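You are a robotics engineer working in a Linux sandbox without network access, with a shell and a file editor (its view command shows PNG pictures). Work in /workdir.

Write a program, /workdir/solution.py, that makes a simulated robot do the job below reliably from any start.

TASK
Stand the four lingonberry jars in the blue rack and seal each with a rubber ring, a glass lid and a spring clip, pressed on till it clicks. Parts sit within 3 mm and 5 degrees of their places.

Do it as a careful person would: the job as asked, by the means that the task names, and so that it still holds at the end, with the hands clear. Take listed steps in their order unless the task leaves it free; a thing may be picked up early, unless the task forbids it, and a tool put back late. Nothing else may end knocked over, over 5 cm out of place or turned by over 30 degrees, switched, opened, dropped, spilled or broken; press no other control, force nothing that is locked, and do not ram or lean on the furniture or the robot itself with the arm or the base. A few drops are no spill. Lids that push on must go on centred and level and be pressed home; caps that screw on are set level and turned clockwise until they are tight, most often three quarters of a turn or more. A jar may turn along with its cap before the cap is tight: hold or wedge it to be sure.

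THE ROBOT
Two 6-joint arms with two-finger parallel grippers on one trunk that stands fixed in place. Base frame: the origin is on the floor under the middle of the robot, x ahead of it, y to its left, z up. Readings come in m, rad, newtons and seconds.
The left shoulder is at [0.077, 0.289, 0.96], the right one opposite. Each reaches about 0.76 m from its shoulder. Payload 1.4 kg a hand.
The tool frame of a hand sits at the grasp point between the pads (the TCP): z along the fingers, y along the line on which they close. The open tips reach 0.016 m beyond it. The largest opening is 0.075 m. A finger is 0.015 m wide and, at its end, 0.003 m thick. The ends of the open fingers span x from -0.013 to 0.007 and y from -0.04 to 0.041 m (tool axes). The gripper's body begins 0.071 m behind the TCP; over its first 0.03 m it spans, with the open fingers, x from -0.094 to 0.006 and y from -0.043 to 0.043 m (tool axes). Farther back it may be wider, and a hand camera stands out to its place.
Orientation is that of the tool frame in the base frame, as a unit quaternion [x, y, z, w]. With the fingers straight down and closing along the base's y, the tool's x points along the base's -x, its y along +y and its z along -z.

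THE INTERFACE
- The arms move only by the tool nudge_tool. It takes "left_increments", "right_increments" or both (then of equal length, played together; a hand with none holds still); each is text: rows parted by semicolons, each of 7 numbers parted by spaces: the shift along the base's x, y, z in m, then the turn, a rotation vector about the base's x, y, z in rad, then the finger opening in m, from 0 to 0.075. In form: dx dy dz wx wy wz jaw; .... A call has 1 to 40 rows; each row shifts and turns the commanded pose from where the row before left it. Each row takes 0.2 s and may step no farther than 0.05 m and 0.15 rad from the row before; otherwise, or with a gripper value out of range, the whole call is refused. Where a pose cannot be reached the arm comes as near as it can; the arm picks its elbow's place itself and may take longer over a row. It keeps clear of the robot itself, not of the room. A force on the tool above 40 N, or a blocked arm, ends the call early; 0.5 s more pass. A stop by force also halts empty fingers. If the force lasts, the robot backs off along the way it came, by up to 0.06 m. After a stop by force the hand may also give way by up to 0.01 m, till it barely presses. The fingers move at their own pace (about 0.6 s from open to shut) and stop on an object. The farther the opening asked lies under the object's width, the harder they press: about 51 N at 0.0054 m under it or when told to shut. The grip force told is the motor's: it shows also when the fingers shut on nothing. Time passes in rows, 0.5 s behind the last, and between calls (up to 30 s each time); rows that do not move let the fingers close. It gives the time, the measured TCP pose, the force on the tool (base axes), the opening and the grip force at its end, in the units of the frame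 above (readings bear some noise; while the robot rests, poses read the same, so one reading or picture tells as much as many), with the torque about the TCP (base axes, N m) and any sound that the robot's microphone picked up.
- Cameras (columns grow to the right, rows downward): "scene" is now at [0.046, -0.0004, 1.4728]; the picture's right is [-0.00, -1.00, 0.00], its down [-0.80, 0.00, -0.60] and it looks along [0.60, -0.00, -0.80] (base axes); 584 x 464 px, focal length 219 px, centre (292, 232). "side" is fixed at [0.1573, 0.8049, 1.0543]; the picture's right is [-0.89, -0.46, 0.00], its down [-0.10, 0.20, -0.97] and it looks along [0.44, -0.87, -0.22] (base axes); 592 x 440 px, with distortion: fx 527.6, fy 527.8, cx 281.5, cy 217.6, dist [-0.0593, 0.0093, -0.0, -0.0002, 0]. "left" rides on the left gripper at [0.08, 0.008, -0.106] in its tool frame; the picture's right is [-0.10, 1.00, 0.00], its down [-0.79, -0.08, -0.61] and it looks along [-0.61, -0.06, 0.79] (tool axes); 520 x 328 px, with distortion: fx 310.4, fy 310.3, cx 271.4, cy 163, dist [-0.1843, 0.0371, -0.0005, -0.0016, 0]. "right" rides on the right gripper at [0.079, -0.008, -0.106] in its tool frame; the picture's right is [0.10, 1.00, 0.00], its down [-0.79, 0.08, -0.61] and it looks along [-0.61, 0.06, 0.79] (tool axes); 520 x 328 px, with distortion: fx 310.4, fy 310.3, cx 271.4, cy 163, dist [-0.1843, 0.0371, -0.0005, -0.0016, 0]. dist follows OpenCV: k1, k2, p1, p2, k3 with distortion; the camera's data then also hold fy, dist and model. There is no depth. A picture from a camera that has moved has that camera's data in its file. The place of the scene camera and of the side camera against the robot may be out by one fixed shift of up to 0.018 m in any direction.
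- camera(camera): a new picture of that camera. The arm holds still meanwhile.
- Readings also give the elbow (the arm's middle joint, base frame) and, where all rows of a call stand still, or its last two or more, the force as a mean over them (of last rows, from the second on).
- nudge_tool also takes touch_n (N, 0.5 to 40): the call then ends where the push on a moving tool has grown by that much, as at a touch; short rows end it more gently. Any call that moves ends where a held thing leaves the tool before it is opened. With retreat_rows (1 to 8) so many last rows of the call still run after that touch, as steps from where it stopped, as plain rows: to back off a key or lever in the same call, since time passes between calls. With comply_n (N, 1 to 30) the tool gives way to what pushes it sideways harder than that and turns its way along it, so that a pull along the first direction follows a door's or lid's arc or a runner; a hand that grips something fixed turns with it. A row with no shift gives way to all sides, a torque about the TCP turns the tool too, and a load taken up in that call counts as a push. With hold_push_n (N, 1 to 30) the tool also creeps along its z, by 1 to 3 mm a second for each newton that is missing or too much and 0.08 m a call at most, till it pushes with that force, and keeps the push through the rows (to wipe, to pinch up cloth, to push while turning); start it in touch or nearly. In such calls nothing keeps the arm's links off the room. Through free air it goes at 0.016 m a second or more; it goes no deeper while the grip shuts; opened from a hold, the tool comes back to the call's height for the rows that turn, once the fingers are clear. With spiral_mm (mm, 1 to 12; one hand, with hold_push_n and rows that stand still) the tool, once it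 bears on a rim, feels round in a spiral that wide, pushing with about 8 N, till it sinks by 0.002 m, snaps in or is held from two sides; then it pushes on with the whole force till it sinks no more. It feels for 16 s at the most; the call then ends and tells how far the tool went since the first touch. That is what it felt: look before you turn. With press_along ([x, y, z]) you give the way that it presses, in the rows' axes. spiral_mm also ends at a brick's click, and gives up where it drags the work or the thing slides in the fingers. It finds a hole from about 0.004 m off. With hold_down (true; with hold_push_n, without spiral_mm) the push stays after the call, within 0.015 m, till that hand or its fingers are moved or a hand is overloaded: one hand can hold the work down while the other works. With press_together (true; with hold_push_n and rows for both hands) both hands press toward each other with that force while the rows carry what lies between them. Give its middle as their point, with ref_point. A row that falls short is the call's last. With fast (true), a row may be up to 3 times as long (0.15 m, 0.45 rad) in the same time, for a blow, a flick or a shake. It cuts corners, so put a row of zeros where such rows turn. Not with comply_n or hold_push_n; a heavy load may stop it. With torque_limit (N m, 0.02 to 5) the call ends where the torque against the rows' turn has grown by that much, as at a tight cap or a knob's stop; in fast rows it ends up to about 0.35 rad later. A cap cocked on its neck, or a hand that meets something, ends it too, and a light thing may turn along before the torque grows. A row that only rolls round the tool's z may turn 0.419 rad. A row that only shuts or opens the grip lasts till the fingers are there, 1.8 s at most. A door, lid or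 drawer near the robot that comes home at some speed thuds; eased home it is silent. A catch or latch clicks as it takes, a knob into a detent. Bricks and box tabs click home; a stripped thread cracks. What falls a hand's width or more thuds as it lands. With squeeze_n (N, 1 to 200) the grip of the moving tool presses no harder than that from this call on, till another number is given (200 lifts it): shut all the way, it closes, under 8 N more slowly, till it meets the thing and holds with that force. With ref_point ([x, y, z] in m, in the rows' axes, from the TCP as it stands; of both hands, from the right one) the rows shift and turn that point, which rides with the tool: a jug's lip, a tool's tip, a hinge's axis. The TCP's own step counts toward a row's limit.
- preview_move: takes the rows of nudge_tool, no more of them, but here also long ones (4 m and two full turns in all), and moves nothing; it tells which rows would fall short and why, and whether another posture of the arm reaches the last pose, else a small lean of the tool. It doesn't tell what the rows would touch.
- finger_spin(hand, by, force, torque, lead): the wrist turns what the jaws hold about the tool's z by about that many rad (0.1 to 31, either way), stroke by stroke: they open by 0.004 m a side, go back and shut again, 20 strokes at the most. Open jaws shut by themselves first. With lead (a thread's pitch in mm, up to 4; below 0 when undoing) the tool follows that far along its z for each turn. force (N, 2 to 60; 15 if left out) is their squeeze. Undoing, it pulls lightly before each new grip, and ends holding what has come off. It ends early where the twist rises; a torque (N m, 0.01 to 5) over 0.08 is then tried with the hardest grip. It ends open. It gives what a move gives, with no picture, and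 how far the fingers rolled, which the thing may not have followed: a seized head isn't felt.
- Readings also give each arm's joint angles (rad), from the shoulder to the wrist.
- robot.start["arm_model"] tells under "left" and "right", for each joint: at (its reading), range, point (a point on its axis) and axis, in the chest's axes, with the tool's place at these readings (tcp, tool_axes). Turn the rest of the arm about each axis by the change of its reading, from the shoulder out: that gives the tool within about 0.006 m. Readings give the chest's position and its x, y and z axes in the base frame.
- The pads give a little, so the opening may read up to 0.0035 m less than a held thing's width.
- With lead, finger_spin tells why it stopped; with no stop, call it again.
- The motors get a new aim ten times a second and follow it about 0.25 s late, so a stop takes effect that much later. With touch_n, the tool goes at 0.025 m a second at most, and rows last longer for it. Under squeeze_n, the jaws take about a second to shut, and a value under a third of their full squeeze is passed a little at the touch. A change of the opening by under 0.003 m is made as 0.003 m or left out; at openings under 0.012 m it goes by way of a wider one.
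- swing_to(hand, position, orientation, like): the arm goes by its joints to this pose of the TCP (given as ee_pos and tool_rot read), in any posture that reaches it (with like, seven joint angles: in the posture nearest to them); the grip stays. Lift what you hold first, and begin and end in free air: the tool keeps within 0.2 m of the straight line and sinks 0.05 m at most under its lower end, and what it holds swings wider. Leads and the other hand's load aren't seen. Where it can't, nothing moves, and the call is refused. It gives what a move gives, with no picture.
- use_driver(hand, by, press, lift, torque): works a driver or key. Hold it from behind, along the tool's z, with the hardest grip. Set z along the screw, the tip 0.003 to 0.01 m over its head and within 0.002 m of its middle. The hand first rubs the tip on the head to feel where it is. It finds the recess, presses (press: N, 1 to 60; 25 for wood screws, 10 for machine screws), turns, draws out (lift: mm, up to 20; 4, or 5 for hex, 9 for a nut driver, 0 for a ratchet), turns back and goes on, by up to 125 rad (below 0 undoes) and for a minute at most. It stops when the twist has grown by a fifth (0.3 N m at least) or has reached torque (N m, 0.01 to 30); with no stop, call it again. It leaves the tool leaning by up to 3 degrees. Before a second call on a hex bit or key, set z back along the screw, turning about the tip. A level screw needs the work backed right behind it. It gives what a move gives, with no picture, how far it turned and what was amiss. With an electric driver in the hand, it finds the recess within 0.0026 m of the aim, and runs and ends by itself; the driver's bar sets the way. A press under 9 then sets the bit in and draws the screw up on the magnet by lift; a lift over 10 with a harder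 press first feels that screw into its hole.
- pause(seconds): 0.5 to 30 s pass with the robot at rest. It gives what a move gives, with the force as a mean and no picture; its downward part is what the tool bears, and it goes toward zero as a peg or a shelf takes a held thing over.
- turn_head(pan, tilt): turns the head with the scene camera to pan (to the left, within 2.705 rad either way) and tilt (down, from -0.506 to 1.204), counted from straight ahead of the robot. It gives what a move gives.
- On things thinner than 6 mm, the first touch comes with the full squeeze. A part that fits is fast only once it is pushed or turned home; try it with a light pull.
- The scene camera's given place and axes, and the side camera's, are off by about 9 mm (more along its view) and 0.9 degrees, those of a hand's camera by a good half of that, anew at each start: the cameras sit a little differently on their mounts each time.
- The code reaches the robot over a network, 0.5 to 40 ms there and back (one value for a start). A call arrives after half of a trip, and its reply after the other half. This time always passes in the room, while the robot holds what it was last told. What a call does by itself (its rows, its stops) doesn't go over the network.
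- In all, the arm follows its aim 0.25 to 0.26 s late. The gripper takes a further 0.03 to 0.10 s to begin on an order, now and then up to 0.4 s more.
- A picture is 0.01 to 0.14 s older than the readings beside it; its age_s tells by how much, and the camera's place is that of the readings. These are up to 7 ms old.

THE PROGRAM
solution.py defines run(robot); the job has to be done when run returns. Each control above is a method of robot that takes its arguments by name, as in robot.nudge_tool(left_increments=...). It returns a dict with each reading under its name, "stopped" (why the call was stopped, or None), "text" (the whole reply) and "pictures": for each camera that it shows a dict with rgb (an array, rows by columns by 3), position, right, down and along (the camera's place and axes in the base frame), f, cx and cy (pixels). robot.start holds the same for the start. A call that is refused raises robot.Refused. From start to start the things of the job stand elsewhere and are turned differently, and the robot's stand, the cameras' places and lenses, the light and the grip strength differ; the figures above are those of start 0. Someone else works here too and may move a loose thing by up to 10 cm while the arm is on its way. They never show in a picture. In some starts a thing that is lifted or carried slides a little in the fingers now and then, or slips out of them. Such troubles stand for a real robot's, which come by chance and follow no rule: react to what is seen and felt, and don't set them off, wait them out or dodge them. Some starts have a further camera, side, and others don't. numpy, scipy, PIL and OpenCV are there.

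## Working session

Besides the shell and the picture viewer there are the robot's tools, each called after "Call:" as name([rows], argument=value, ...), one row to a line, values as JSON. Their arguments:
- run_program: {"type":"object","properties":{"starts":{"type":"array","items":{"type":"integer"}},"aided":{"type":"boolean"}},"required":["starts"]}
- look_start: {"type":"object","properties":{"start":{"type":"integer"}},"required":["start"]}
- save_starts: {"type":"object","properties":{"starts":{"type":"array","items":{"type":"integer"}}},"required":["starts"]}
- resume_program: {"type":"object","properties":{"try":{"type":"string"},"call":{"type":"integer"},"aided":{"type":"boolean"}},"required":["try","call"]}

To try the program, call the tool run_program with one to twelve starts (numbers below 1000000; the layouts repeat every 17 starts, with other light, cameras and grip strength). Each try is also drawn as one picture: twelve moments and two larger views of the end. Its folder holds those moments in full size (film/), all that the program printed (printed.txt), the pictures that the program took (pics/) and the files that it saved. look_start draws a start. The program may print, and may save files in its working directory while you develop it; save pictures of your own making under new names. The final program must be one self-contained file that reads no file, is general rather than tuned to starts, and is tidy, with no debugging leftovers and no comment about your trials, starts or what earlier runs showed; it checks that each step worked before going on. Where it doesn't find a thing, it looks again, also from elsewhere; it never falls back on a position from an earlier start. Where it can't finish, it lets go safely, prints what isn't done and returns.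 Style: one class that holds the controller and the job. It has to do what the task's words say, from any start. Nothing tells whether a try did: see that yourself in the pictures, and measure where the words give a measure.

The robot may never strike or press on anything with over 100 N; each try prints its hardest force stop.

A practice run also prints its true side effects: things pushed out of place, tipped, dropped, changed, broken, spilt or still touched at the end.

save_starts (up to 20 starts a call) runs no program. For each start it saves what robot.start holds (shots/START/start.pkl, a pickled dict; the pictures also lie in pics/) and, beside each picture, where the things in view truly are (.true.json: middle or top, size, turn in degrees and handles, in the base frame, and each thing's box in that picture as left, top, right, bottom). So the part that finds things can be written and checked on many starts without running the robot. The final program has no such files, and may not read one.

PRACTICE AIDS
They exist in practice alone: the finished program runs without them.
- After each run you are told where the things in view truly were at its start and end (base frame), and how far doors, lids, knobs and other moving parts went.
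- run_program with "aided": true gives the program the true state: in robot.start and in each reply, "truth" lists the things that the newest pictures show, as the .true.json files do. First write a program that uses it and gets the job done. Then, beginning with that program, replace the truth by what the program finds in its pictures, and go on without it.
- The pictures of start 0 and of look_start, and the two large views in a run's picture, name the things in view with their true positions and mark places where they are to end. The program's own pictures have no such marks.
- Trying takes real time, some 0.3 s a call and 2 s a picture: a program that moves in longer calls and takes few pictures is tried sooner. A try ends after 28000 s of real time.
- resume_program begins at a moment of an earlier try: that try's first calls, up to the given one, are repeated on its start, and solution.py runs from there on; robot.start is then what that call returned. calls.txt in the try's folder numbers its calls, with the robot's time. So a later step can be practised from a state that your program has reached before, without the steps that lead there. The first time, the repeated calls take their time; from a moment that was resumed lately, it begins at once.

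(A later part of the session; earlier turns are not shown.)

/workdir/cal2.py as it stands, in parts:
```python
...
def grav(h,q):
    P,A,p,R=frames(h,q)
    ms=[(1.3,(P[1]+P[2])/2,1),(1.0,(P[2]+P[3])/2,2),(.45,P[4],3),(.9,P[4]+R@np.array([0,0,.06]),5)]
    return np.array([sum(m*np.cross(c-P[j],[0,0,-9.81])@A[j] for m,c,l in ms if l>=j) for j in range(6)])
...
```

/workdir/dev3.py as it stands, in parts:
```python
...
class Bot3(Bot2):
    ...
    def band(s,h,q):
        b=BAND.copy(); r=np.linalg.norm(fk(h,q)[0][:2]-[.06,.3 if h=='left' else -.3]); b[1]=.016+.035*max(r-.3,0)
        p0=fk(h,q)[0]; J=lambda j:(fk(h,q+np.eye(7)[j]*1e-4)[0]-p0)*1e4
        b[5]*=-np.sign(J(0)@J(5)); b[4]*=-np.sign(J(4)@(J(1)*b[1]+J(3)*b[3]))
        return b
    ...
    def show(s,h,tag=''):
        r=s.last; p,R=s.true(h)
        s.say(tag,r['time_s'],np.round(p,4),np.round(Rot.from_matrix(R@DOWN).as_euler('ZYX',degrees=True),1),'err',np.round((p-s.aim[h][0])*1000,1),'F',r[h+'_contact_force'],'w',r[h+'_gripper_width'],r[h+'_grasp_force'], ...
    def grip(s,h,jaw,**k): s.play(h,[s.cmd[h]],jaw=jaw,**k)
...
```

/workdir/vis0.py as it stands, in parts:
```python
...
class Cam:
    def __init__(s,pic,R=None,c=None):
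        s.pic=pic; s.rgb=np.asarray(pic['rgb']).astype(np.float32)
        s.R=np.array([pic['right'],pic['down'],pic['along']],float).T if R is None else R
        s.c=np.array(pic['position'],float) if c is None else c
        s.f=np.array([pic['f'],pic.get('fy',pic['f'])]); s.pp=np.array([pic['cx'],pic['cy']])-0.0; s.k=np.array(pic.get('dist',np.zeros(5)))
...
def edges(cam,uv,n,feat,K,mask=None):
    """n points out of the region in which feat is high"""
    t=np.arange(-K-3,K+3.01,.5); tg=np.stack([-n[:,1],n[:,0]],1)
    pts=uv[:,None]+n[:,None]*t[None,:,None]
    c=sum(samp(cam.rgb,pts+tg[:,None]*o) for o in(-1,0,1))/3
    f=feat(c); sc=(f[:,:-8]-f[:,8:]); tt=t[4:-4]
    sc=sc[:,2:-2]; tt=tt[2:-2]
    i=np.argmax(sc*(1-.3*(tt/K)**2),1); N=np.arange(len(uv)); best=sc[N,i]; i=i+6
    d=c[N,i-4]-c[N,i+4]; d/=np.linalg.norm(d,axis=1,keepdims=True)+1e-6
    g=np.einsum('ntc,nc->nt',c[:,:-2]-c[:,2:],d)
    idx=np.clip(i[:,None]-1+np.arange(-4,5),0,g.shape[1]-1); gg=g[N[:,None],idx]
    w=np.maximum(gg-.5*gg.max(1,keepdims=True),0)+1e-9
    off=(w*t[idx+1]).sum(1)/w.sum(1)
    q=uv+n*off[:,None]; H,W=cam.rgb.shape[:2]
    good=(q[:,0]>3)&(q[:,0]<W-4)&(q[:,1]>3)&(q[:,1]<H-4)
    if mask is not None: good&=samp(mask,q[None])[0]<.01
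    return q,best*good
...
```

```bash
mkdir -p /workdir/src && cd /workdir/src && cat > a_base.py <<'E'
"""Stands four jars in a rack and seals each with a rubber ring, a glass lid and a spring clip."""
from types import SimpleNamespace as Record

import cv2
import numpy as np

X, Y, UP = np.eye(3)
FINGERS_DOWN = np.diag([-1.0, 1.0, -1.0])
DEG = np.pi / 180
MM = 0.001

# The arm: link lengths, joint ranges, and the joints' dead bands in rad.
UPPER_ARM, FOREARM, FOREARM_BEND, WRIST = 0.264, np.hypot(0.245, 0.06), np.arctan2(0.06, 0.245), 0.074
WRIST_TO_TCP = np.array([0.044, 0.0, 0.1663])
JOINT_LOW = np.array([-2.5, -1.53, 0.04, -1.53, 0.04, -2.05])
JOINT_HIGH = np.array([2.5, 2.05, 3.05, 1.53, 3.1, 2.05])
DEAD_BAND = np.array([0.005, 0.016, -0.012, 0.011, 0.009, 0.007])
FADE = (1.7, 1.5, 1.3, 1.15, 1.0, 0.85, 0.7)

# The hand in its tool frame. A finger's outline is (x, thickness, z), round from the back of the pad.
OPEN = 0.075
FINGER = MM * np.array([(-35.9, 0, -30), (-29.2, 0, -20), (-22.4, 0, -10), (-16, 0, 0), (-9.4, 0, 8), (-1.9, 0, 16),
                        (9, 0, 16), (9, 2.7, 16), (9, 4.7, 5), (9, 6.2, -5), (9, 8.8, -15), (9, 13.2, -25),
                        (9, 17.3, -35), (9, 21.4, -45)])
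FINGER_ROOT = MM * np.array([(-63, 0, -38), (-94, 0, -50), (-94, 22, -68), (9, 22, -68), (9, 0, -68)])
PAD = MM * np.array([2.5, 0.0, 9.0])
HAND_CAMERA = MM * np.array([88.0, 0.0, -117.0])

# Heights in the base frame, and the rack.
TABLE, BOARD, PLATE = 0.740, 0.750, 0.746
PLATE_RADIUS, WELL_OFFSET, RIM_OUTER, RIM_INNER, RIM_HEIGHT = 0.110, 0.050, 0.0317, 0.0278, 0.014


# ---------------------------------------------------------------- geometry

def turn(vector):
    """The rotation matrix of a rotation vector."""
    return cv2.Rodrigues(np.asarray(vector, float))[0]


def turn_between(first, second):
    """The rotation vector, in base axes, that takes one orientation to another."""
    return cv2.Rodrigues(second @ first.T)[0].ravel()


def from_quaternion(quaternion):
    sine = np.linalg.norm(quaternion[:3])
    return turn(np.asarray(quaternion[:3]) / max(sine, 1e-9) * 2 * np.arctan2(sine, quaternion[3]))


def unit(vectors):
    return vectors / (np.linalg.norm(vectors, axis=-1, keepdims=True) + 1e-12)


def flat(vector):
    return np.array([vector[0], vector[1], 0.0])


def apart(first, second):
    """The horizontal distance between two points."""
    return np.hypot(first[0] - second[0], first[1] - second[1])


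def angle_between(first, second):
    return np.arccos(np.clip(first @ second, -1, 1))


def tilt_to(axis):
    """The smallest rotation that takes the vertical to this axis."""
    return turn(unit(np.cross(UP, axis)) * angle_between(UP, axis))


def circle(count, radius=1.0, height=0.0):
    angles = np.arange(count) * 2 * np.pi / count
    return np.stack([radius * np.cos(angles), radius * np.sin(angles), np.full(count, height)], 1)


def hand_frame(yaw, lean):
    """Fingers down, leaning by `lean` toward the direction `yaw`, with the camera behind them."""
    return turn(UP * yaw) @ turn(-Y * lean) @ FINGERS_DOWN


def solve(residual, x, spread, scale, rounds=2):
    """Robust Gauss-Newton fit of x, which is expected within `spread` of zero."""
    for _ in range(rounds):
        errors = residual(x)
        slopes = np.stack([(residual(x + 0.01 * step) - errors) / 0.01 for step in np.diag(spread)], 1)
        weights = 1 / (scale ** 2 + errors ** 2)
        normal = slopes.T @ (slopes * weights[:, None]) + np.eye(len(x))
        x = x - spread * np.linalg.solve(normal, slopes.T @ (weights * errors) + x / spread)
    return x


# ---------------------------------------------------------------- kinematics (side: +1 left, -1 right)

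def shoulder(side):
    return np.array([0.06, 0.3 * side, 0.96])


def bearing(side, point):
    offset = point - shoulder(side)
    return np.arctan2(offset[1], offset[0])


def chain(side, q):
    """The places of shoulder, elbow, wrist and hand, and the tool's orientation."""
    slope = q[1] + q[2] - np.pi / 2
    pitch = slope + q[3] - np.pi / 2
    swing = turn(UP * -side * q[0])
    links = [(0.02, 0, 0), (UPPER_ARM * np.sin(q[1]), 0, UPPER_ARM * np.cos(q[1])),
             (FOREARM * np.cos(FOREARM_BEND - slope), 0, FOREARM * np.sin(FOREARM_BEND - slope)),
             (-WRIST * np.sin(pitch), 0, -WRIST * np.cos(pitch))]
    frame = swing @ turn(Y * pitch) @ turn(X * side * (q[4] - np.pi / 2)) @ turn(UP * side * q[5]) @ FINGERS_DOWN
    return shoulder(side) + np.cumsum(links, 0) @ swing.T, frame


def forward(side, q):
    places, frame = chain(side, q)
    return places[3] + frame @ WRIST_TO_TCP, frame


def inverse(side, position, frame):
    """The joint angles for a tool pose, and how much farther the elbow could stretch."""
    hand = position - frame @ WRIST_TO_TCP - shoulder(side)
    swing = np.arctan2(hand[1], hand[0])
    local = turn(UP * -swing) @ frame @ FINGERS_DOWN
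    pitch = np.arctan2(local[0, 2], local[2, 2])
    out = np.hypot(hand[0], hand[1]) + WRIST * np.sin(pitch) - 0.02
    high = hand[2] + WRIST * np.cos(pitch)
    span = np.hypot(out, high)
    cosine = (span ** 2 + UPPER_ARM ** 2 - FOREARM ** 2) / (2 * span * UPPER_ARM)
    upper = np.arctan2(high, out) + np.arccos(np.clip(cosine, -1, 1))
    slope = FOREARM_BEND - np.arctan2(high - UPPER_ARM * np.sin(upper), out - UPPER_ARM * np.cos(upper))
    q = [-side * swing, np.pi / 2 - upper, slope + upper, np.pi / 2 + pitch - slope,
         np.pi / 2 - side * np.arcsin(np.clip(local[1, 2], -1, 1)), side * np.arctan2(local[1, 0], local[1, 1])]
    return np.array(q), UPPER_ARM + FOREARM - span


def weight_torques(side, q):
    """Roughly what each joint bears of the arm's own weight, in units of 10 N m."""
    places, frame = chain(side, q)
    swing = turn(UP * -side * q[0])
    pitch = q[1] + q[2] + q[3] - np.pi
    axes = np.array([UP, swing[:, 1], swing[:, 1], swing[:, 1], side * swing @ turn(Y * pitch)[:, 0], -side * frame[:, 2]])
    centres = np.array([places[:2].mean(0), places[1:3].mean(0), places[3], places[3] + 0.06 * frame[:, 2]])
    borne = np.array([1.3, 1.0, 0.45, 0.9]) * (np.arange(6)[:, None] <= np.array([1, 2, 3, 5]))
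    levers = borne @ centres - borne.sum(1)[:, None] * places[[0, 0, 1, 2, 3, 3]]
    return 0.981 * (levers[:, 0] * axes[:, 1] - levers[:, 1] * axes[:, 0])


def joint_errors(side, q, flaws):
    """How far the links lie from the motors' readings. flaws: six offsets, six compliances, the base's shift."""
    return flaws[:6] + flaws[6:12] * weight_torques(side, q)


def true_pose(side, q, flaws):
    position, frame = forward(side, q + joint_errors(side, q, flaws))
    return position + flaws[12:], frame


def dither(side, q):
    """A joint step that breaks every joint's friction while the TCP nearly stays where it is."""
    here = forward(side, q)[0]
    moves = np.array([forward(side, q + step)[0] - here for step in 1e-4 * np.eye(6)])
    step = DEAD_BAND.copy()
    step[1] += 0.035 * max(apart(here, shoulder(side)) - 0.3, 0)
    step[4] *= -np.sign(moves[0] @ moves[4])
    step[3] *= -np.sign(moves[3] @ (step[1:3] @ moves[1:3]))
    return step


# ---------------------------------------------------------------- pictures

def make_view(picture):
    return Record(rgb=np.asarray(picture["rgb"], np.float32), origin=np.array(picture["position"], float),
                  axes=np.array([picture["right"], picture["down"], picture["along"]], float).T,
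                  focal=np.array([picture["f"], picture.get("fy", picture["f"])]),
                  centre=np.array([picture["cx"], picture["cy"]], float),
                  lens=np.array(picture.get("dist", np.zeros(5)), float),
                  hidden=np.zeros(np.shape(picture["rgb"])[:2], np.uint8))


def changed(record, **fields):
    return Record(**{**vars(record), **fields})


def project(view, points):
    local = (points - view.origin) @ view.axes
    x, y = np.moveaxis(local[..., :2] / np.maximum(local[..., 2:], 0.01), -1, 0)
    k1, k2, p1, p2, k3 = view.lens
    r2 = np.minimum(x * x + y * y, 2.5)
    radial = 1 + r2 * (k1 + r2 * (k2 + r2 * k3))
    bent = [x * radial + 2 * p1 * x * y + p2 * (r2 + 2 * x * x), y * radial + p1 * (r2 + 2 * y * y) + 2 * p2 * x * y]
    return np.stack(bent, -1) * view.focal + view.centre


def on_level(view, pixels, height):
    """Where the rays through these pixels meet a horizontal plane."""
    pixels = np.asarray(pixels, float)
    plain = cv2.undistortPointsIter(((pixels - view.centre) / view.focal).reshape(-1, 1, 2), np.eye(3), view.lens,
                                    None, None, (cv2.TERM_CRITERIA_COUNT, 20, 0)).reshape(pixels.shape)
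    rays = np.concatenate([plain, np.ones_like(plain[..., :1])], -1) @ view.axes.T
    return view.origin + rays * (height - view.origin[2]) / np.minimum(rays[..., 2:], -0.01)


def sample(image, pixels):
    grid = np.clip(pixels, -9, 9999).reshape(-1, pixels.shape[-2], 2).astype(np.float32)
    values = cv2.remap(image, grid, None, cv2.INTER_LINEAR, borderMode=cv2.BORDER_REPLICATE)
    return values.reshape(pixels.shape[:-1] + image.shape[2:])


def in_sight(view, pixels):
    rows, columns = view.hidden.shape
    inside = (pixels.min(-1) > 3) & (pixels[..., 0] < columns - 4) & (pixels[..., 1] < rows - 4)
    return inside & (sample(view.hidden, pixels) == 0)


def paint(mask, view, points):
    """Fills the outline of a convex body."""
    pixels = np.clip(project(view, points), -4000, 4000).round().astype(np.int32)
    cv2.fillConvexPoly(mask, cv2.convexHull(pixels), 255)


def find_edges(view, pixels, normals, reach, tone):
    """Looks along each normal for the place where `tone` falls most (without one: where the colour changes most).
    Gives how far along it lies, and how strong it is."""
    steps = np.arange(-reach - 4, reach + 4.1, 0.5)
    across = normals[:, ::-1] * (-1, 1)
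    lines = pixels[:, None] + normals[:, None] * steps[:, None]
    colours = sum(sample(view.rgb, lines + across[:, None] * shift) for shift in (-1, 0, 1)) / 3
    if tone is None:
        levels = np.log(colours + 15)
        falls = np.linalg.norm(levels[:, 5:-11] - levels[:, 11:-5], axis=2)
    else:
        levels = tone(colours)
        falls = levels[:, 4:-12] - levels[:, 12:-4]
    each = np.arange(len(pixels))
    best = np.argmax(falls * (1 - 0.3 * (steps[8:-8] / reach) ** 2), 1)
    near = best[:, None] + np.arange(4, 13)
    change = unit(colours[each, best + 4] - colours[each, best + 12])
    slopes = np.einsum("ntc,nc->nt", colours[each[:, None], near - 1] - colours[each[:, None], near + 1], change)
    weights = np.maximum(slopes - 0.5 * slopes.max(1, keepdims=True), 0) + 1e-9
    offsets = (weights * steps[near]).sum(1) / weights.sum(1)
    return offsets, falls[each, best] * in_sight(view, pixels + normals * offsets[:, None])


def trace(view, outline, position, frame, reach):
    """Finds a body's edges near where they should be. `outline(eye)` gives, in the body's own frame, curves as
    (points, tangents, tone, least strength); a curve runs anticlockwise round its inside as the eye sees it."""
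    found = []
    for points, tangents, tone, least in outline((view.origin - position) @ frame):
        pixels = project(view, position + points @ frame.T)
        along = unit(project(view, position + (points + 1e-4 * unit(tangents)) @ frame.T) - pixels)
        normals = along[:, ::-1] * (-1, 1)
        seen = in_sight(view, pixels) if len(points) else np.zeros(0, bool)
        if seen.any():
            offsets, strength = find_edges(view, pixels[seen], normals[seen], reach, tone)
            found.append((points[seen], pixels[seen] + normals[seen] * offsets[:, None], normals[seen], offsets,
                          strength > least))
    if not found:
        return Record(points=np.zeros((0, 3)), pixels=np.zeros((0, 2)), normals=np.zeros((0, 2)), seen=0, hits=0)
    points, pixels, normals, offsets, good = (np.concatenate(column) for column in zip(*found))
    return Record(points=points[good], pixels=pixels[good], normals=normals[good], seen=len(good),
                  hits=np.sum(good & (np.abs(offsets) < 1.2)))


def align(views, outline, position, frame, spread, reaches):
    """Moves a body from a guessed pose till its outline lies on the edges in the pictures. `spread` is how far it may
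    be expected to shift and turn. Gives the pose, the count of outline points in sight, and the share that fit."""
    x = np.zeros(6)
    for reach in reaches:
        traces = [trace(view, outline, position + x[:3], turn(x[3:]) @ frame, reach) for view in views]

        def residual(x):
            moved = turn(x[3:]) @ frame
            return np.concatenate([((project(view, position + x[:3] + edges.points @ moved.T) - edges.pixels)
                                    * edges.normals).sum(1) for view, edges in zip(views, traces)])

        x = solve(residual, x, np.asarray(spread, float), max(reach / 4, 0.6))
    position, frame = position + x[:3], turn(x[3:]) @ frame
    traces = [trace(view, outline, position, frame, 2) for view in views]
    seen = sum(edges.seen for edges in traces)
    return Record(position=position, frame=frame, seen=seen, fit=sum(edges.hits for edges in traces) / max(seen, 1))


def blobs(mask, least):
    """The pixels of each patch in a mask that has at least this area, largest first."""
    count, labels, stats, _ = cv2.connectedComponentsWithStats(mask.astype(np.uint8))
    order = [i for i in np.argsort(-stats[:, 4]) if i and stats[i, 4] >= least]
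    return [np.argwhere(labels == i)[:, ::-1] for i in order]


def darkness(colours):
    return -np.log(colours.max(-1) + 15)


def blueness(colours):
    return np.log((colours[..., 2] + 12) / (colours[..., 0] + 12))


# ---------------------------------------------------------------- outlines

def finger_outline(opening):
    pieces = [(a + (b - a) * share, b - a) for a, b in zip(FINGER, FINGER[1:]) for share in (0.15, 0.38, 0.62, 0.85)]
    points, tangents = (np.array(column) for column in zip(*pieces))
    curves = [((points + Y * opening / 2) * (1, side, 1), -side * tangents * (1, side, 1), darkness, 0.3)
              for side in (-1, 1)]
    return lambda eye: curves


def finger_points(opening):
    return [(np.vstack([FINGER, FINGER_ROOT]) + Y * opening / 2) * (1, side, 1) for side in (-1, 1)]


def well_places():
    return [WELL_OFFSET * np.array([x, y, 0.0]) for x in (-1, 1) for y in (-1, 1)]


def plate_outline(eye):
    round_ = circle(90)
    far = (PLATE_RADIUS * round_ - eye)[:, :2] * round_[:, :2] @ (1, 1) > 0
    return [(PLATE_RADIUS * round_ + UP * np.where(far, 0, TABLE - PLATE)[:, None], np.cross(UP, round_), blueness, 0.25)]


def rack_outline(eye):
    """The plate's far edge and both sides of each rim, from the middle of the plate's top."""
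    round_ = circle(90)
    round_ = round_[(PLATE_RADIUS * round_ - eye)[:, :2] * round_[:, :2] @ (1, 1) > 0]
    curves = [(PLATE_RADIUS * round_, np.cross(UP, round_), blueness, 0.25)]
    round_ = circle(36)
    for radius, sense in ((RIM_OUTER, -1), (RIM_INNER, 1)):
        points = np.vstack([well + radius * round_ for well in well_places()])
        outward = np.tile(round_, (4, 1))
        raised = sense * ((points - eye) * outward).sum(1) < 0
        curves.append((points + UP * RIM_HEIGHT * raised[:, None], sense * np.cross(UP, outward), blueness, 0.25))
    return curves
E
cat > /workdir/t0.py <<'E'
import sys; sys.path.insert(0,'/workdir/src')
from a_base import *
import kin1, dev, cal2, pickle, time
np.set_printoptions(precision=4,suppress=True,linewidth=170)
rng=np.random.default_rng(0)
for side,h in((1,'left'),(-1,'right')):
    q=np.array([.3,.4,1.5,.9,1.4,.7]); q7=np.insert(q,2,0)
    p,R=forward(side,q); p2,R2=dev.fk(h,q7); print(np.abs(p-p2).max(),np.abs(R-R2).max(),inverse(side,p,R),weight_torques(side,q)*10,cal2.grav(h,q7))
t=time.time()
for i in range(1000): true_pose(1,q,np.zeros(15))
print(time.time()-t)
from vis0 import overlay
ims=[]
for s in range(17):
    d=pickle.load(open(f'shots/{s}/start.pkl','rb'))
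    for h in('left','right'):
        v=make_view(d['pictures'][h]); R=from_quaternion(d[h+'_tool_rot']); p=np.array(d[h+'_ee_pos'])
        v.origin=(v.origin-p)@R; v.axes=R.T@v.axes
        if s<3: print(v.origin,v.axes.ravel())
        f=align([v],finger_outline(.075),np.zeros(3),np.eye(3),[.008]*3+[.008]*3,(40,30,20,14,8,5,3,2,2))
        print(s,h,(f.position*1e3).round(1),(turn_between(np.eye(3),f.frame)/DEG).round(2),f.seen,round(f.fit,2))
E
cd /workdir && python3 t0.py
```

```text
2.7755575615628914e-17 4.440892098500626e-16 (array([0.3, 0.4, 1.5, 0.9, 1.4, 0.7]), np.float64(0.0990203519789894)) [ 0.      8.0884  5.0628  0.5032  0.0848 -0.    ] [ 0.      8.0884  5.0628  0.5032  0.0848 -0.    ]
2.7755575615628914e-17 4.440892098500626e-16 (array([0.3, 0.4, 1.5, 0.9, 1.4, 0.7]), np.float64(0.0990203519789894)) [ 0.      8.0884  5.0628  0.5032  0.0848 -0.    ] [ 0.      8.0884  5.0628  0.5032  0.0848 -0.    ]
0.12538862228393555
[ 0.0796  0.0069 -0.1066] [-0.0957 -0.7859 -0.6108  0.9954 -0.0742 -0.0605  0.0022 -0.6138  0.7894]
0 left [  7.9  -1.9 -12.3] [ 1.04 -0.11 -0.28] 104 0.86
[ 0.0797 -0.008  -0.1065] [ 0.0984 -0.7868 -0.6094  0.9951  0.0796  0.058   0.0029 -0.6121  0.7907]
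0 right [  2.7   0.7 -15.5] [ 0.45 -0.84  0.33] 104 0.99
[ 0.0807  0.0077 -0.1064] [-0.0984 -0.7869 -0.6092  0.9951 -0.0763 -0.0623  0.0025 -0.6124  0.7906]
1 left [4.4 4.3 2.8] [-0.07  0.18 -0.15] 104 0.93
[ 0.0797 -0.008  -0.1065] [ 0.0965 -0.7867 -0.6098  0.9954  0.0774  0.0577  0.0018 -0.6126  0.7905]
1 right [  6.3  -0.3 -12.6] [ 0.2  -0.01 -0.1 ] 104 0.87
[ 0.079   0.0074 -0.1066] [-0.0969 -0.7879 -0.6081  0.9953 -0.077  -0.059  -0.0003 -0.6109  0.7916]
2 left [-1.8 -4.7 -4.4] [-0.38 -0.41  0.24] 104 0.91
[ 0.0795 -0.0077 -0.1061] [ 0.0952 -0.7875 -0.6088  0.9954  0.0761  0.0572  0.0013 -0.6116  0.7912]
2 right [-11.8   1.3   0.3] [ 0.43 -0.1   0.29] 104 1.0
3 left [-2.5 -5.9  1.4] [ 0.19 -0.45 -0.13] 104 0.85
3 right [-3.6  1.7  2.2] [0.52 0.32 0.32] 104 1.0
4 left [-1.7 -3.9 -3.6] [-0.2  -0.09 -0.06] 104 0.88
4 right [-1.9 -0.3  5.2] [-0.01 -0.26 -0.05] 104 0.91
5 left [-1.9  1.7 -8. ] [ 0.44 -0.46 -0.26] 104 0.96
5 right [-5.9  3.6  0.6] [-0.12 -0.51 -0.17] 104 0.86
6 left [-2.7 -0.6  0.2] [-0.36 -0.43  0.04] 104 0.84
6 right [-5.9 -0.4  3.5] [ 0.51 -0.21  0.24] 104 0.88
7 left [  3.3   4.3 -12.2] [0.1  0.04 0.07] 104 0.92
7 right [-5.3  3.2  1.5] [-0.06  0.31  0.41] 104 1.0
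8 left [-1.1  3.4 -4.9] [ 0.26 -0.52  0.3 ] 104 0.92
8 right [-0.5  3.3 -1.5] [ 0.06 -0.08  0.05] 104 0.93
9 left [-1.1  2.8 -6.3] [ 0.49 -0.41 -0.35] 104 0.97
9 right [-8.5  3.2 -0.4] [ 0.81 -0.22 -0.31] 104 0.9
10 left [-2.2  2.4 -3.8] [-0.01  0.14 -0.26] 104 0.87
10 right [-2.9  2.6  1.2] [ 0.02 -0.24  0.28] 104 0.98
11 left [-3.7  2.2  1.5] [-0.06 -0.38 -0.47] 104 0.87
11 right [0.1 4.4 3.2] [-0.17 -0.42 -0.47] 104 0.87
12 left [-0.8 -2.6  5.1] [-0.19 -0.97 -0.05] 104 0.66
12 right [ 3.1 -0.2 -6. ] [-0.08  0.35  0.22] 104 1.0
13 left [-0.4 -0.8  0.9] [ 0.02 -0.51  0.14] 104 1.0
13 right [-2.9 -2.4 -0.4] [ 0.53 -0.07  0.71] 104 1.0
14 left [-0.5 -2.8 -4.8] [ 0.19 -0.36  0.11] 104 0.88
14 right [-4.9  2.4 -0.3] [ 0.02 -1.01 -0.06] 104 0.97
15 left [-1.2  0.3 -6.4] [ 0.55  0.01 -0.04] 104 0.86
15 right [ 4.9 -2.1 -3.2] [-0.09 -0.14  0.47] 104 0.95
16 left [-7.1  4.4  6.3] [ 0.   -0.42 -0.34] 104 1.0
16 right [-3.  -0.7  2.3] [ 0.24 -0.31 -0.02] 104 1.0
```

```bash
cd /workdir && cat > t0.py <<'E'
import sys; sys.path.insert(0,'/workdir/src')
from a_base import *
import pickle
np.set_printoptions(precision=2,suppress=True,linewidth=170)
for run in('005_start0','005_start1','026_start0'):
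  L=pickle.load(open(f'runs/{run}/log.pkl','rb')); O={'left':[],'right':[]}
  for n,k,r in L:
    if 'left_ee_pos' in r: d=r
    for h,pic in r.get('pictures',{}).items():
      if h in O:
        v=make_view(pic); R=from_quaternion(d[h+'_tool_rot']); p=np.array(d[h+'_ee_pos']); q=np.delete(d[h+'_joint angles'],2); p2,R2=forward(1 if h=='left' else -1,q)
        A=R.T@v.axes; O[h].append(np.r_[(v.origin-p)@R*1e3,cv2.Rodrigues(A)[0].ravel()/DEG,(p2-p)*1e3])
  for h in O:
    if O[h]: o=np.array(O[h]); print(run,h,len(o),o.mean(0),o.std(0))
print(o)
E
python3 t0.py
```

```text
005_start0 left 27 [  79.11    7.51 -106.45  -28.47  -31.47   91.69    0.05    0.05    0.06] [0.26 0.25 0.15 0.05 0.06 0.05 0.27 0.25 0.32]
005_start0 right 27 [  79.58   -7.87 -106.35  -30.5   -27.76   81.05    0.01   -0.05    0.08] [0.15 0.18 0.15 0.06 0.08 0.05 0.23 0.3  0.32]
005_start1 left 27 [  80.49    7.55 -106.11  -28.42  -31.44   91.78   -0.03   -0.02   -0.02] [0.36 0.37 0.17 0.08 0.05 0.04 0.21 0.23 0.28]
005_start1 right 27 [  79.61   -7.77 -106.29  -30.53  -27.74   81.1    -0.04    0.04   -0.01] [0.14 0.18 0.17 0.07 0.08 0.05 0.21 0.24 0.31]
026_start0 left 7 [  78.67    7.33 -106.21  -28.49  -31.43   91.71    0.07    0.33   -0.37] [0.   0.05 0.06 0.   0.   0.01 0.   0.   0.05]
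026_start0 right 8 [  79.67   -7.83 -106.39  -30.48  -27.78   81.02    0.01   -0.07    0.01] [0.21 0.21 0.15 0.04 0.05 0.04 0.32 0.28 0.36]
[[  79.53   -7.65 -106.31  -30.48  -27.79   81.05    0.19   -0.03    0.22]
 [  79.57   -8.07 -106.69  -30.52  -27.78   80.93    0.16   -0.19    0.54]
 [  79.35   -7.92 -106.52  -30.44  -27.74   80.97   -0.04   -0.27   -0.09]
 [  79.58   -8.01 -106.38  -30.5   -27.8    81.04    0.35   -0.4    -0.26]
 [  80.03   -7.6  -106.28  -30.42  -27.8    81.07   -0.26   -0.06   -0.02]
 [  79.83   -8.07 -106.16  -30.54  -27.83   81.01    0.42    0.54    0.54]
 [  79.89   -7.48 -106.38  -30.48  -27.83   81.07   -0.59    0.12   -0.37]
 [  79.57   -7.84 -106.4   -30.49  -27.66   80.99   -0.19   -0.29   -0.46]]
```

```bash
cd /workdir/src && cat > c_arm.py <<'E'


# ---------------------------------------------------------------- the controller and the job

class Preserver:
    def __init__(self, robot):
        self.robot = robot
        self.reading = robot.start
        self.heard = ""
        self.rack = None
        self.rack_sightings = []
        self.things = []
        self.arms = [self.make_arm("left", 1), self.make_arm("right", -1)]

    def make_arm(self, name, side):
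        arm = Record(name=name, side=side, flaws=np.zeros(15), bias=np.zeros(6), jaw=OPEN, load=None)
        position, frame = arm.command = arm.aim = self.measured(arm)
        view = make_view(self.robot.start["pictures"][name])
        arm.mount = (view.origin - position) @ frame, frame.T @ view.axes
        return arm

    # ------------------------------------------------------------ moving

    def measured(self, arm):
        return np.array(self.reading[arm.name + "_ee_pos"]), from_quaternion(self.reading[arm.name + "_tool_rot"])

    def joints(self, arm):
        return inverse(arm.side, *self.measured(arm))[0]

    def pose(self, arm):
        """Where the tool truly is, as far as the arm's flaws are known."""
        return true_pose(arm.side, self.joints(arm), arm.flaws)

    def opening(self, arm):
        return self.reading[arm.name + "_gripper_width"]

    def motor_angles(self, arm, position, frame):
        q = inverse(arm.side, position - arm.flaws[12:], frame)[0]
        return q - joint_errors(arm.side, q, arm.flaws)

    def slack(self, arm, position, frame):
        """How far, in about rad, a pose lies within the arm's reach; below zero it lies outside."""
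        q, stretch = inverse(arm.side, position - arm.flaws[12:], frame)
        q = q - joint_errors(arm.side, q, arm.flaws)
        to_stretch = min(q[2], np.pi) - FOREARM_BEND - 0.3 if stretch > 0 else -1
        return min(np.min(q - JOINT_LOW) - 0.04, np.min(JOINT_HIGH - q) - 0.04, to_stretch)

    def send(self, arm, targets, jaws=None, **options):
        """Plays one row for each set of motor angles. Tells whether all of them ran."""
        rows = []
        position, frame = arm.command
        for q, jaw in zip(targets, jaws or [arm.jaw] * len(targets)):
            new_position, new_frame = forward(arm.side, q)
            step = np.r_[new_position - position, turn_between(frame, new_frame)]
            parts = int(max(np.linalg.norm(step[:3]) / 0.049, np.linalg.norm(step[3:]) / 0.148)) + 1
            rows += [" ".join(f"{value:.6f}" for value in (*step / parts, jaw))] * parts
            position, frame, arm.jaw = new_position, new_frame, jaw
        for first in range(0, len(rows), 40):
            self.reading = self.robot.nudge_tool(**{arm.name + "_increments": ";".join(rows[first:first + 40])}, **options)
            self.heard += "".join(line for line in self.reading["text"].splitlines() if line.startswith("heard"))
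            if self.reading["stopped"] or "out of reach" in self.reading["text"]:
                arm.command, arm.aim = self.measured(arm), self.pose(arm)
                return False
        arm.command = position, frame
        return True

    def grip(self, arm, jaw, force=200):
        return self.send(arm, [inverse(arm.side, *arm.command)[0]], [jaw], squeeze_n=force)

    def line(self, arm, position, frame, step):
        """Motor angles along the straight line from the present aim to a new one."""
        start, start_frame = arm.aim
        rotation = turn_between(start_frame, frame)
        count = int(max(np.linalg.norm(position - start) / step, np.linalg.norm(rotation) / 0.08)) + 1
        arm.aim = position, frame
        return [self.motor_angles(arm, start + (position - start) * share, turn(rotation * share) @ start_frame)
                for share in np.arange(1, count + 1) / count]

    def glide(self, arm, position, frame=None, step=0.005, settle=True):
        """A precise straight move. A small dither keeps the joints from sticking. In free air it then fades out, and
        what is left between aim and reading is made up for in later moves."""
        path = self.line(arm, position, arm.aim[1] if frame is None else frame, step)
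        goal, shake = path[-1], dither(arm.side, path[-1])
        sizes = [1.15] * len(path) + list(FADE if settle else FADE[-2:]) + [0]
        path += [goal] * (len(sizes) - len(path))
        done = self.send(arm, [q + arm.bias + shake * size * (-1) ** i for i, (q, size) in enumerate(zip(path, sizes))])
        if done and settle:
            arm.bias = np.clip(arm.bias + 0.8 * (goal - self.joints(arm)), -0.04, 0.04)
        return done

    def pushed(self, arm, path):
        """The path from the present reading, with each moving joint led by its dead band."""
        lead = np.abs(dither(arm.side, path[0])) * np.clip((path[-1] - path[0]) / 0.002, -1, 1)
        return [q + arm.bias + 0.8 * lead for q in path[1:]]

    def slide(self, arm, shift, step=0.015):
        """A smooth straight move without dither."""
        start = self.motor_angles(arm, *arm.aim)
        return self.send(arm, self.pushed(arm, [start] + self.line(arm, arm.aim[0] + shift, arm.aim[1], step)))

    def sweep(self, arm, poses):
        """Motor angles through these poses, even in the joints and short enough for one row each."""
        corners = [self.motor_angles(arm, *pose) for pose in poses]
        path = []
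        for first, second in zip(corners, corners[1:]):
            (start, start_frame), (end, end_frame) = forward(arm.side, first), forward(arm.side, second)
            count = int(max(np.linalg.norm(end - start) / 0.035, np.linalg.norm(turn_between(start_frame, end_frame)) / 0.13,
                            np.abs(second - first).max() / 0.13)) + 1
            path += [first + (second - first) * i / count for i in range(1, count + 1)]
        return path

    def raised(self, arm, pose, height):
        """The pose lifted to at least this height, and drawn toward the arm's own circle as far as needed."""
        position, frame = pose
        position = flat(position) + UP * max(position[2], height)
        outward = unit(flat(position - shoulder(arm.side)))
        inward = outward * np.sign(apart(position, shoulder(arm.side)) - 0.3)
        for back in np.arange(0, 0.15, 0.01):
            if self.slack(arm, position - inward * back, frame) > 0:
                return position - inward * back, frame
        return pose

    def travel(self, arm, position, frame):
        """A quick move through free air, as low as the things on the table allow."""
        start, goal = arm.aim, (position, frame)
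        obstacles = self.obstacles()
        wanted = min([0.025] + [self.room(arm, *pose, obstacles) - 0.002 for pose in (start, goal)])
        options = []
        for height in np.arange(min(start[0][2], position[2]), 1.01, 0.015).tolist() + [1.01]:
            corners = [start, self.raised(arm, start, height), self.raised(arm, goal, height), goal]
            path = self.sweep(arm, corners)
            poses = [true_pose(arm.side, q, arm.flaws) for q in path]
            room = min(self.room(arm, *pose, obstacles)
                       - min(0.025, wanted + 0.5 * min(apart(pose[0], start[0]), apart(pose[0], position)))
                       for pose in poses)
            options.append((room, path))
            if room >= 0:
                break
        arm.aim = goal
        path = max(options, key=lambda option: option[0])[1]
        return self.send(arm, [q + arm.bias for q in path])

    def park(self, arm):
        position = np.array([0.27, 0.46 * arm.side, 0.99])
        self.travel(arm, position, hand_frame(bearing(arm.side, position), 0))

    # ------------------------------------------------------------ room for the hand

    def obstacles(self, without=None):
        """Upright cylinders (x, y, radius, top) that the hand has to keep clear of."""
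        found = [(0, 0, 9, BOARD)]
        if self.rack:
            found.append((*self.rack.position[:2], PLATE_RADIUS, PLATE + 0.034))
        held = [arm.load.thing for arm in self.arms if arm.load]
        for thing in self.things:
            if thing is not without and not any(thing is other for other in held):
                points = thing.position + BODY[thing.kind] @ thing.frame.T
                middle = points.mean(0)
                found.append((*middle[:2], np.linalg.norm((points - middle)[:, :2], axis=1).max(), points[:, 2].max()))
        return np.array(found)

    def room(self, arm, position, frame, obstacles, opening=None):
        """The least gap between the hand, with its load, and the obstacles or the robot's own base plate."""
        points = [HAND] + finger_points(arm.jaw if opening is None else opening)
        if arm.load:
            points.append(arm.load.position + BODY[arm.load.thing.kind] @ arm.load.frame.T)
        points = position + np.vstack(points) @ frame.T
        beside = np.linalg.norm(points[:, None, :2] - obstacles[:, :2], axis=2) - obstacles[:, 2]
        gaps = np.maximum(beside, points[:, 2:] - obstacles[:, 3])
        return min(gaps.min(), np.maximum(points[:, 0] - BASE_FRONT, points[:, 2] - BASE_TOP).min())

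    # ------------------------------------------------------------ looking

    def picture(self, arm):
        """A picture of the hand's camera, placed in the room by the arm's true pose."""
        view = make_view(self.robot.camera(camera=arm.name)["pictures"][arm.name])
        view.joints, view.opening = self.joints(arm), self.opening(arm)
        return self.placed(arm, view)

    def placed(self, arm, view):
        position, frame = view.tool = true_pose(arm.side, view.joints, arm.flaws)
        view.origin, view.axes = position + frame @ arm.mount[0], frame @ arm.mount[1]
        view.hidden = np.zeros_like(view.hidden)
        for points in finger_points(view.opening) + [PALM]:
            paint(view.hidden, view, position + points @ frame.T)
        view.hidden = cv2.dilate(view.hidden, np.ones((9, 9), np.uint8))
        return view

    def vantage(self, arm, target, distance, yaw, lean):
        """The pose from which the target shows above the fingertips in the hand's picture."""
        frame = hand_frame(bearing(arm.side, target) + yaw, lean)
        origin, axes = arm.mount
        return target - frame @ (origin + distance * unit(axes[:, 2] - 0.22 * axes[:, 1])), frame

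    def look_at(self, arm, target, distance, yaw=0.0, lean=0.0, lowest=0.86):
        """Takes a picture of a place, from as near to the wished yaw and lean as the arm can get."""
        options = []
        obstacles = self.obstacles()
        for more_yaw in np.arange(-90, 91, 15) * DEG:
            for more_lean in np.arange(-30, 41, 5) * DEG:
                for farther in (0, 0.03, 0.06, 0.1):
                    position, frame = self.vantage(arm, target, distance + farther, yaw + more_yaw, lean + more_lean)
                    cost = abs(more_yaw) + 2 * abs(more_lean) + 8 * farther
                    if position[2] >= lowest and self.slack(arm, position, frame) > 0:
                        options.append((cost, position, frame))
        for _, position, frame in sorted(options, key=lambda option: option[0]):
            if self.room(arm, position, frame, obstacles) > 0.03:
                self.travel(arm, position, frame)
                self.grip(arm, arm.jaw)
                return self.picture(arm)
        return None

    # ------------------------------------------------------------ calibration

    def find_fingers(self, arm, views):
        """Finds how the camera truly sits on the hand, from where the open fingers show."""
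        view = changed(views[0], rgb=np.max([view.rgb for view in views], 0), origin=arm.mount[0], axes=arm.mount[1],
                       hidden=np.zeros_like(views[0].hidden))
        found = align([view], finger_outline(OPEN), np.zeros(3), np.eye(3), [0.008] * 6, (40, 30, 20, 14, 8, 5, 3, 2, 2))
        if found.fit > 0.6:
            arm.mount = (view.origin - found.position) @ found.frame, found.frame.T @ view.axes
        return found.fit > 0.6

    def calibrate(self):
        """Fits both arms' flaws, and the rack's place, to all sightings of the rack."""
        def rack_pose(x):
            return np.array([x[30], x[31], PLATE]), turn(UP * x[32])

        def residual(x):
            rack, rack_frame = rack_pose(x)
            errors = []
            for arm, q, offset, relative in self.rack_sightings:
                position, frame = true_pose(arm.side, q, x[:15] if arm.side > 0 else x[15:30])
                camera = frame @ arm.mount[1]
                seen = turn(UP * round(turn_between(camera @ relative, rack_frame)[2] / (np.pi / 2)) * np.pi / 2)
                seen = seen @ camera @ relative
                errors += [(position + frame @ arm.mount[0] + camera @ offset - rack) / MM,
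                           np.cross(rack_frame.T, seen.T).sum(0) / 2 / 0.004]
            return np.concatenate(errors)

        spread = np.r_[np.tile([0.03] * 6 + [0.05] * 6 + [0.005] * 3, 2), 1, 1, 1]
        x = np.r_[self.arms[0].flaws, self.arms[1].flaws, self.rack.position[:2], turn_between(np.eye(3), self.rack.frame)[2]]
        for scale in (30, 5, 1, 1):
            x = solve(residual, x, spread, scale, 1)
        self.rack.position, self.rack.frame = rack_pose(x)
        for arm, flaws in zip(self.arms, (x[:15], x[15:30])):
            aim = self.motor_angles(arm, *arm.aim)
            arm.flaws = flaws
            arm.aim = true_pose(arm.side, aim, flaws)

    def learn_arm(self, arm):
        """Looks at the rack from several postures to learn how far the arm truly lies from its readings."""
        fingers_found, views, count = False, [], 0
        postures = [(0, 0, 0.33), (45, -10, 0.3), (-45, 10, 0.3), (0, 25, 0.33), (0, -15, 0.3), (20, 10, 0.36), (-20, 0, 0.36)]
        for yaw, lean, distance in postures:
            view = self.look_at(arm, self.rack.position, distance, yaw * DEG, lean * DEG, 0.88 if count else 0.92)
            if view is None:
                continue
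            views.append(view)
            if len(views) <= 3 or not fingers_found:
                fingers_found = self.find_fingers(arm, views)
            found = find_rack(self.placed(arm, view), self.rack.position)
            if found:
                if not self.rack_sightings:
                    self.rack.frame = turn(UP * turn_between(np.eye(3), found.frame)[2])
                self.rack_sightings.append((arm, view.joints, (found.position - view.origin) @ view.axes,
                                            view.axes.T @ found.frame))
                self.calibrate()
                count += 1
            if count >= 4 and fingers_found:
                return True
        return count >= 2 and fingers_found

    def spot_rack(self):
        """Finds the rack's rough place with the head's camera."""
        for pan, tilt in ((0, 1.05), (0.3, 1.2), (-0.3, 1.2), (0, 0.85)):
            self.reading = self.robot.turn_head(pan=pan, tilt=tilt)
            middle = blue_disc(make_view(self.robot.camera(camera="scene")["pictures"]["scene"]), X * 0.4, 0.45)
            if middle is not None:
                self.rack = Record(position=middle, frame=np.eye(3))
                return True
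        return False
E
cat > b_vis.py <<'E'


# ---------------------------------------------------------------- finding things

def blue_disc(view, near, within):
    """The middle of the blue patch that best matches the rack's plate, or None."""
    blue = (blueness(cv2.GaussianBlur(view.rgb, (0, 0), 1)) > 0.15) & (view.hidden == 0)
    blue = cv2.morphologyEx(cv2.morphologyEx(blue.astype(np.uint8), cv2.MORPH_OPEN, np.ones((3, 3))),
                            cv2.MORPH_CLOSE, np.ones((5, 5)))
    options = []
    for pixels in blobs(blue, 400):
        rim = on_level(view, cv2.convexHull(pixels.astype(np.int32))[:, 0], PLATE)[:, :2].astype(np.float32)
        middle, radius = cv2.minEnclosingCircle(rim / MM)
        middle = np.r_[np.array(middle) * MM, PLATE]
        mismatch = abs(radius * MM / PLATE_RADIUS - 1) + abs(cv2.contourArea(rim) / (np.pi * PLATE_RADIUS ** 2) - 1)
        if apart(middle, near) < within and mismatch < 0.7:
            options.append((mismatch + apart(middle, near), middle))
    return min(options, key=lambda option: option[0])[1] if options else None


def find_rack(view, near):
    """The full pose of the empty rack in a picture whose own pose is still rough, or None."""
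    middle = blue_disc(view, near, 0.15)
    if middle is None:
        return None
    plate = align([view], plate_outline, middle, np.eye(3), [0.02] * 3 + [0.05, 0.05, 0.001], (20, 12, 8, 5))
    rims = np.vstack([well + circle(24, (RIM_INNER + RIM_OUTER) / 2, RIM_HEIGHT) for well in well_places()])
    blurred = blueness(cv2.GaussianBlur(view.rgb, (0, 0), 2))
    frames = [plate.frame @ turn(UP * yaw) for yaw in np.arange(-45, 45, 3) * DEG]
    frame = min(frames, key=lambda frame: sample(blurred, project(view, plate.position + rims @ frame.T)).mean())
    found = align([view], rack_outline, plate.position, frame, [0.02] * 3 + [0.1] * 3, (10, 7, 5, 3, 2, 2))
    return found if found.fit > 0.55 and found.seen > 150 else None
E
python3 - <<'E'
s=open('/workdir/src/a_base.py').read()
s=s.replace('''HAND_CAMERA = MM * np.array([88.0, 0.0, -117.0])
''','''PALM = MM * np.array([(x, y, -68) for x in (-100, 6) for y in (-64, 64)])
HAND = MM * np.array([(x, y, z) for x in (-94, -60, -27, 6) for y in (-55, -18, 18, 55) for z in (-71, -101)]
                     + [(88 + x, y, -117 + z) for x in (-20, 0, 20) for y in (-22, 0, 22) for z in (-20, 0, 20)]
                     + [(x, 0, -125) for x in (20, 45)])
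BASE_FRONT, BASE_TOP = 0.170, 0.890
''')
s+='''

def cylinder(radius, bottom, top, count=12):
    return np.vstack([circle(count, radius, bottom), circle(count, radius, top)])


# Each part's bulk in its own frame, whose origin is the middle of its underside.
BODY = {"jar": cylinder(0.029, 0, 0.073), "ring": cylinder(0.029, 0, 0.004), "lid": cylinder(0.028, 0, 0.013),
        "clip": cylinder(0.036, 0, 0.045)}
'''
open('/workdir/src/a_base.py','w').write(s)
E
cat > /workdir/build.sh <<'E'
#!/bin/bash
cd /workdir; cat src/a_base.py src/b_vis.py src/c_arm.py $(ls src/d_*.py 2>/dev/null) > job.py; python3 -m py_compile job.py
E
chmod +x /workdir/build.sh; cd /workdir; ./build.sh; cat > wrap.py <<'E'
"""development wrapper: logs calls, views and truth"""
import pickle, time, numpy as np, job
from job import *
np.set_printoptions(precision=4,suppress=True,linewidth=190)
class Rec:
    def __init__(s,robot): s._r=robot; s.start=robot.start; s.Refused=robot.Refused; s.n=0; s.truth={}; s.note(robot.start)
    def note(s,r):
        if r.get('truth'): s.now=r['truth']
    def __getattr__(s,name):
        if name=='now': return []
        f=getattr(s._r,name)
        def g(**k):
            r=f(**k); s.n+=1; s.note(r); return r
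        return g
KIND={'lingonberry jar':'jar','rubber ring':'ring','glass lid':'lid','spring clip':'clip','preserving rack':'rack'}
class Dev(Preserver):
    def __init__(s,robot):
        s.out=open('out.txt','w'); s.views=[]; s.tag=''; s.t0=time.time(); super().__init__(Rec(robot))
    def say(s,*a): print(f"[{s.robot.n} {s.reading['time_s']:.0f}s]",*a,file=s.out,flush=True)
    def picture(s,arm):
        v=super().picture(arm); v.arm=arm.name; v.tag=s.tag; v.truth=s.robot.now; v.call=s.robot.n; s.views.append(v); return v
    def send(s,arm,*a,**k):
        ok=super().send(arm,*a,**k)
        odd=[l for l in s.reading['text'].split('\n') if not l.startswith(('left_','right_','time','chest','head','left joints','right joints'))]
        if odd: s.say('  !',arm.name,[o[:150] for o in odd])
        return ok
    def save(s):
        V=[changed(v,rgb=v.rgb.astype(np.uint8)) for v in s.views]
        pickle.dump(dict(views=V,arms=s.arms,rack=s.rack,things=s.things,sightings=s.rack_sightings),open('views.pkl','wb')); s.say('real',round(time.time()-s.t0))
E
cat > solution.py <<'E'
import sys; sys.path.insert(0,'/workdir')
from wrap import *
def run(robot):
    b=Dev(robot)
    try:
        for a in b.arms: b.park(a)
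        b.say('rack',b.spot_rack(),b.rack.position); T={(t['name'],tuple(t['centre'])):t for t in robot.start['truth']+b.robot.now}.values()
        for a in b.arms:
            b.tag='rack'; n=len(b.views); ok=b.learn_arm(a); b.say('learn',ok,len(b.views)-n,len(b.rack_sightings),b.rack.position,(a.flaws*1e3).round(0),a.mount[0])
            for v in b.views[n:]: b.placed(a,v)
            b.things=[Record(kind=KIND[t['name']],position=np.array(t['centre'])-UP*t['size'][2]/2,frame=np.eye(3),t=t) for t in T if 'rack' not in t['name']]
            b.tag='survey'
            for dx,dy in((-.08,.3),(.04,.36),(.14,.3)): b.look_at(a,b.rack.position+np.array([dx,dy*a.side,0]),.34,0,-10*DEG,.9)
            for t in sorted(b.things,key=lambda t:t.position[0]):
                if (t.position[1]-b.rack.position[1])*a.side<0: continue
                top=t.position+UP*t.t['size'][2]*.8; b.tag=t.t
                lean=np.random.uniform(0,25)*DEG; yaw=np.random.uniform(-40,40)*DEG
                v=b.look_at(a,top,np.random.uniform(.17,.21),yaw,lean,.8)
            b.park(a)
        b.say([t['centre'] for t in T if 'rack' in t['name']])
    finally: b.save()
E
```

```text
(no output)
```

Call:
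run_program(starts=[2,5], aided=true)

```text
start 2: the program ran to its end; ended at 107 s after 93 calls; force stops 0; side effects: none; picture: runs/031_start2/film.png
truly, at the start (base frame, m): preserving rack middle [0.43, 0.096, 0.759], turned -98.0 degrees; lingonberry jar middle [0.557, 0.508, 0.786], turned -81.0 degrees; rubber ring middle [0.553, 0.289, 0.767], turned -93.0 degrees; glass lid middle [0.539, 0.41, 0.756], turned 178.0 degrees; lingonberry jar middle [0.573, -0.301, 0.786], turned -111.0 degrees; rubber ring middle [0.56, -0.1, 0.767], turned -90.0 degrees; glass lid middle [0.619, -0.207, 0.753], turned 161.0 degrees; lingonberry jar middle [0.358, 0.506, 0.786], turned 0.0 degrees; rubber ring middle [0.383, 0.298, 0.767], turned -93.0 degrees; glass lid middle [0.479, 0.493, 0.756], turned -93.0 degrees; lingonberry jar middle [0.384, -0.411, 0.768], turned -173.0 degrees; rubber ring middle [0.39, -0.1, 0.767], turned -90.0 degrees; glass lid middle [0.475, -0.3, 0.756], turned -90.0 degrees; spring clip middle [0.474, 0.293, 0.772], turned -93.0 degrees; spring clip middle [0.439, -0.212, 0.772], turned 176.0 degrees; spring clip middle [0.354, 0.42, 0.77], turned -73.0 degrees
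truly, at the end (base frame, m): preserving rack middle [0.43, 0.096, 0.759], turned -98.0 degrees; lingonberry jar middle [0.557, 0.508, 0.786], turned -81.0 degrees; rubber ring middle [0.553, 0.289, 0.767], turned -93.0 degrees; glass lid middle [0.539, 0.41, 0.756], turned 178.0 degrees; lingonberry jar middle [0.573, -0.301, 0.786], turned -111.0 degrees; rubber ring middle [0.56, -0.1, 0.767], turned -90.0 degrees; glass lid middle [0.619, -0.207, 0.753], turned 161.0 degrees; lingonberry jar middle [0.358, 0.506, 0.786], turned 0.0 degrees; rubber ring middle [0.383, 0.298, 0.767], turned -93.0 degrees; glass lid middle [0.479, 0.493, 0.756], turned -93.0 degrees; lingonberry jar middle [0.384, -0.411, 0.768], turned -173.0 degrees; rubber ring middle [0.39, -0.1, 0.767], turned -90.0 degrees; glass lid middle [0.475, -0.3, 0.756], turned -90.0 degrees; spring clip middle [0.474, 0.293, 0.772], turned -93.0 degrees; spring clip middle [0.439, -0.212, 0.772], turned 176.0 degrees; spring clip middle [0.354, 0.42, 0.77], turned -73.0 degrees

start 5: the program ran to its end; ended at 115 s after 93 calls; force stops 0; side effects: none; picture: runs/031_start5/film.png
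truly, at the start (base frame, m): preserving rack middle [0.268, -0.004, 0.759], turned -93.0 degrees; lingonberry jar middle [0.49, 0.381, 0.781], turned 136.0 degrees; rubber ring middle [0.421, 0.188, 0.767], turned -90.0 degrees; glass lid middle [0.448, 0.28, 0.756], turned -141.0 degrees; lingonberry jar middle [0.526, -0.393, 0.768], turned -97.0 degrees; rubber ring middle [0.41, -0.2, 0.767], turned -90.0 degrees; glass lid middle [0.365, -0.308, 0.756], turned 81.0 degrees; lingonberry jar middle [0.285, 0.372, 0.786], turned -179.0 degrees; rubber ring middle [0.251, 0.186, 0.767], turned -90.0 degrees; glass lid middle [0.367, 0.393, 0.756], turned -101.0 degrees; lingonberry jar middle [0.279, -0.441, 0.786], turned 178.0 degrees; rubber ring middle [0.24, -0.2, 0.767], turned -90.0 degrees; glass lid middle [0.371, -0.417, 0.756], turned 93.0 degrees; spring clip middle [0.343, 0.187, 0.772], turned -90.0 degrees; spring clip middle [0.331, -0.197, 0.772], turned -65.0 degrees; spring clip middle [0.252, 0.269, 0.772], turned 68.0 degrees
truly, at the end (base frame, m): preserving rack middle [0.268, -0.004, 0.759], turned -93.0 degrees; lingonberry jar middle [0.49, 0.381, 0.781], turned 136.0 degrees; rubber ring middle [0.421, 0.188, 0.767], turned -90.0 degrees; glass lid middle [0.448, 0.28, 0.756], turned -141.0 degrees; lingonberry jar middle [0.526, -0.393, 0.768], turned -97.0 degrees; rubber ring middle [0.41, -0.2, 0.767], turned -90.0 degrees; glass lid middle [0.365, -0.308, 0.756], turned 81.0 degrees; lingonberry jar middle [0.285, 0.372, 0.786], turned -179.0 degrees; rubber ring middle [0.251, 0.186, 0.767], turned -90.0 degrees; glass lid middle [0.367, 0.393, 0.756], turned -101.0 degrees; lingonberry jar middle [0.279, -0.441, 0.786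], turned 178.0 degrees; rubber ring middle [0.24, -0.2, 0.767], turned -90.0 degrees; glass lid middle [0.371, -0.417, 0.756], turned 93.0 degrees; spring clip middle [0.343, 0.187, 0.772], turned -90.0 degrees; spring clip middle [0.331, -0.197, 0.772], turned -65.0 degrees; spring clip middle [0.252, 0.269, 0.772], turned 68.0 degrees
```

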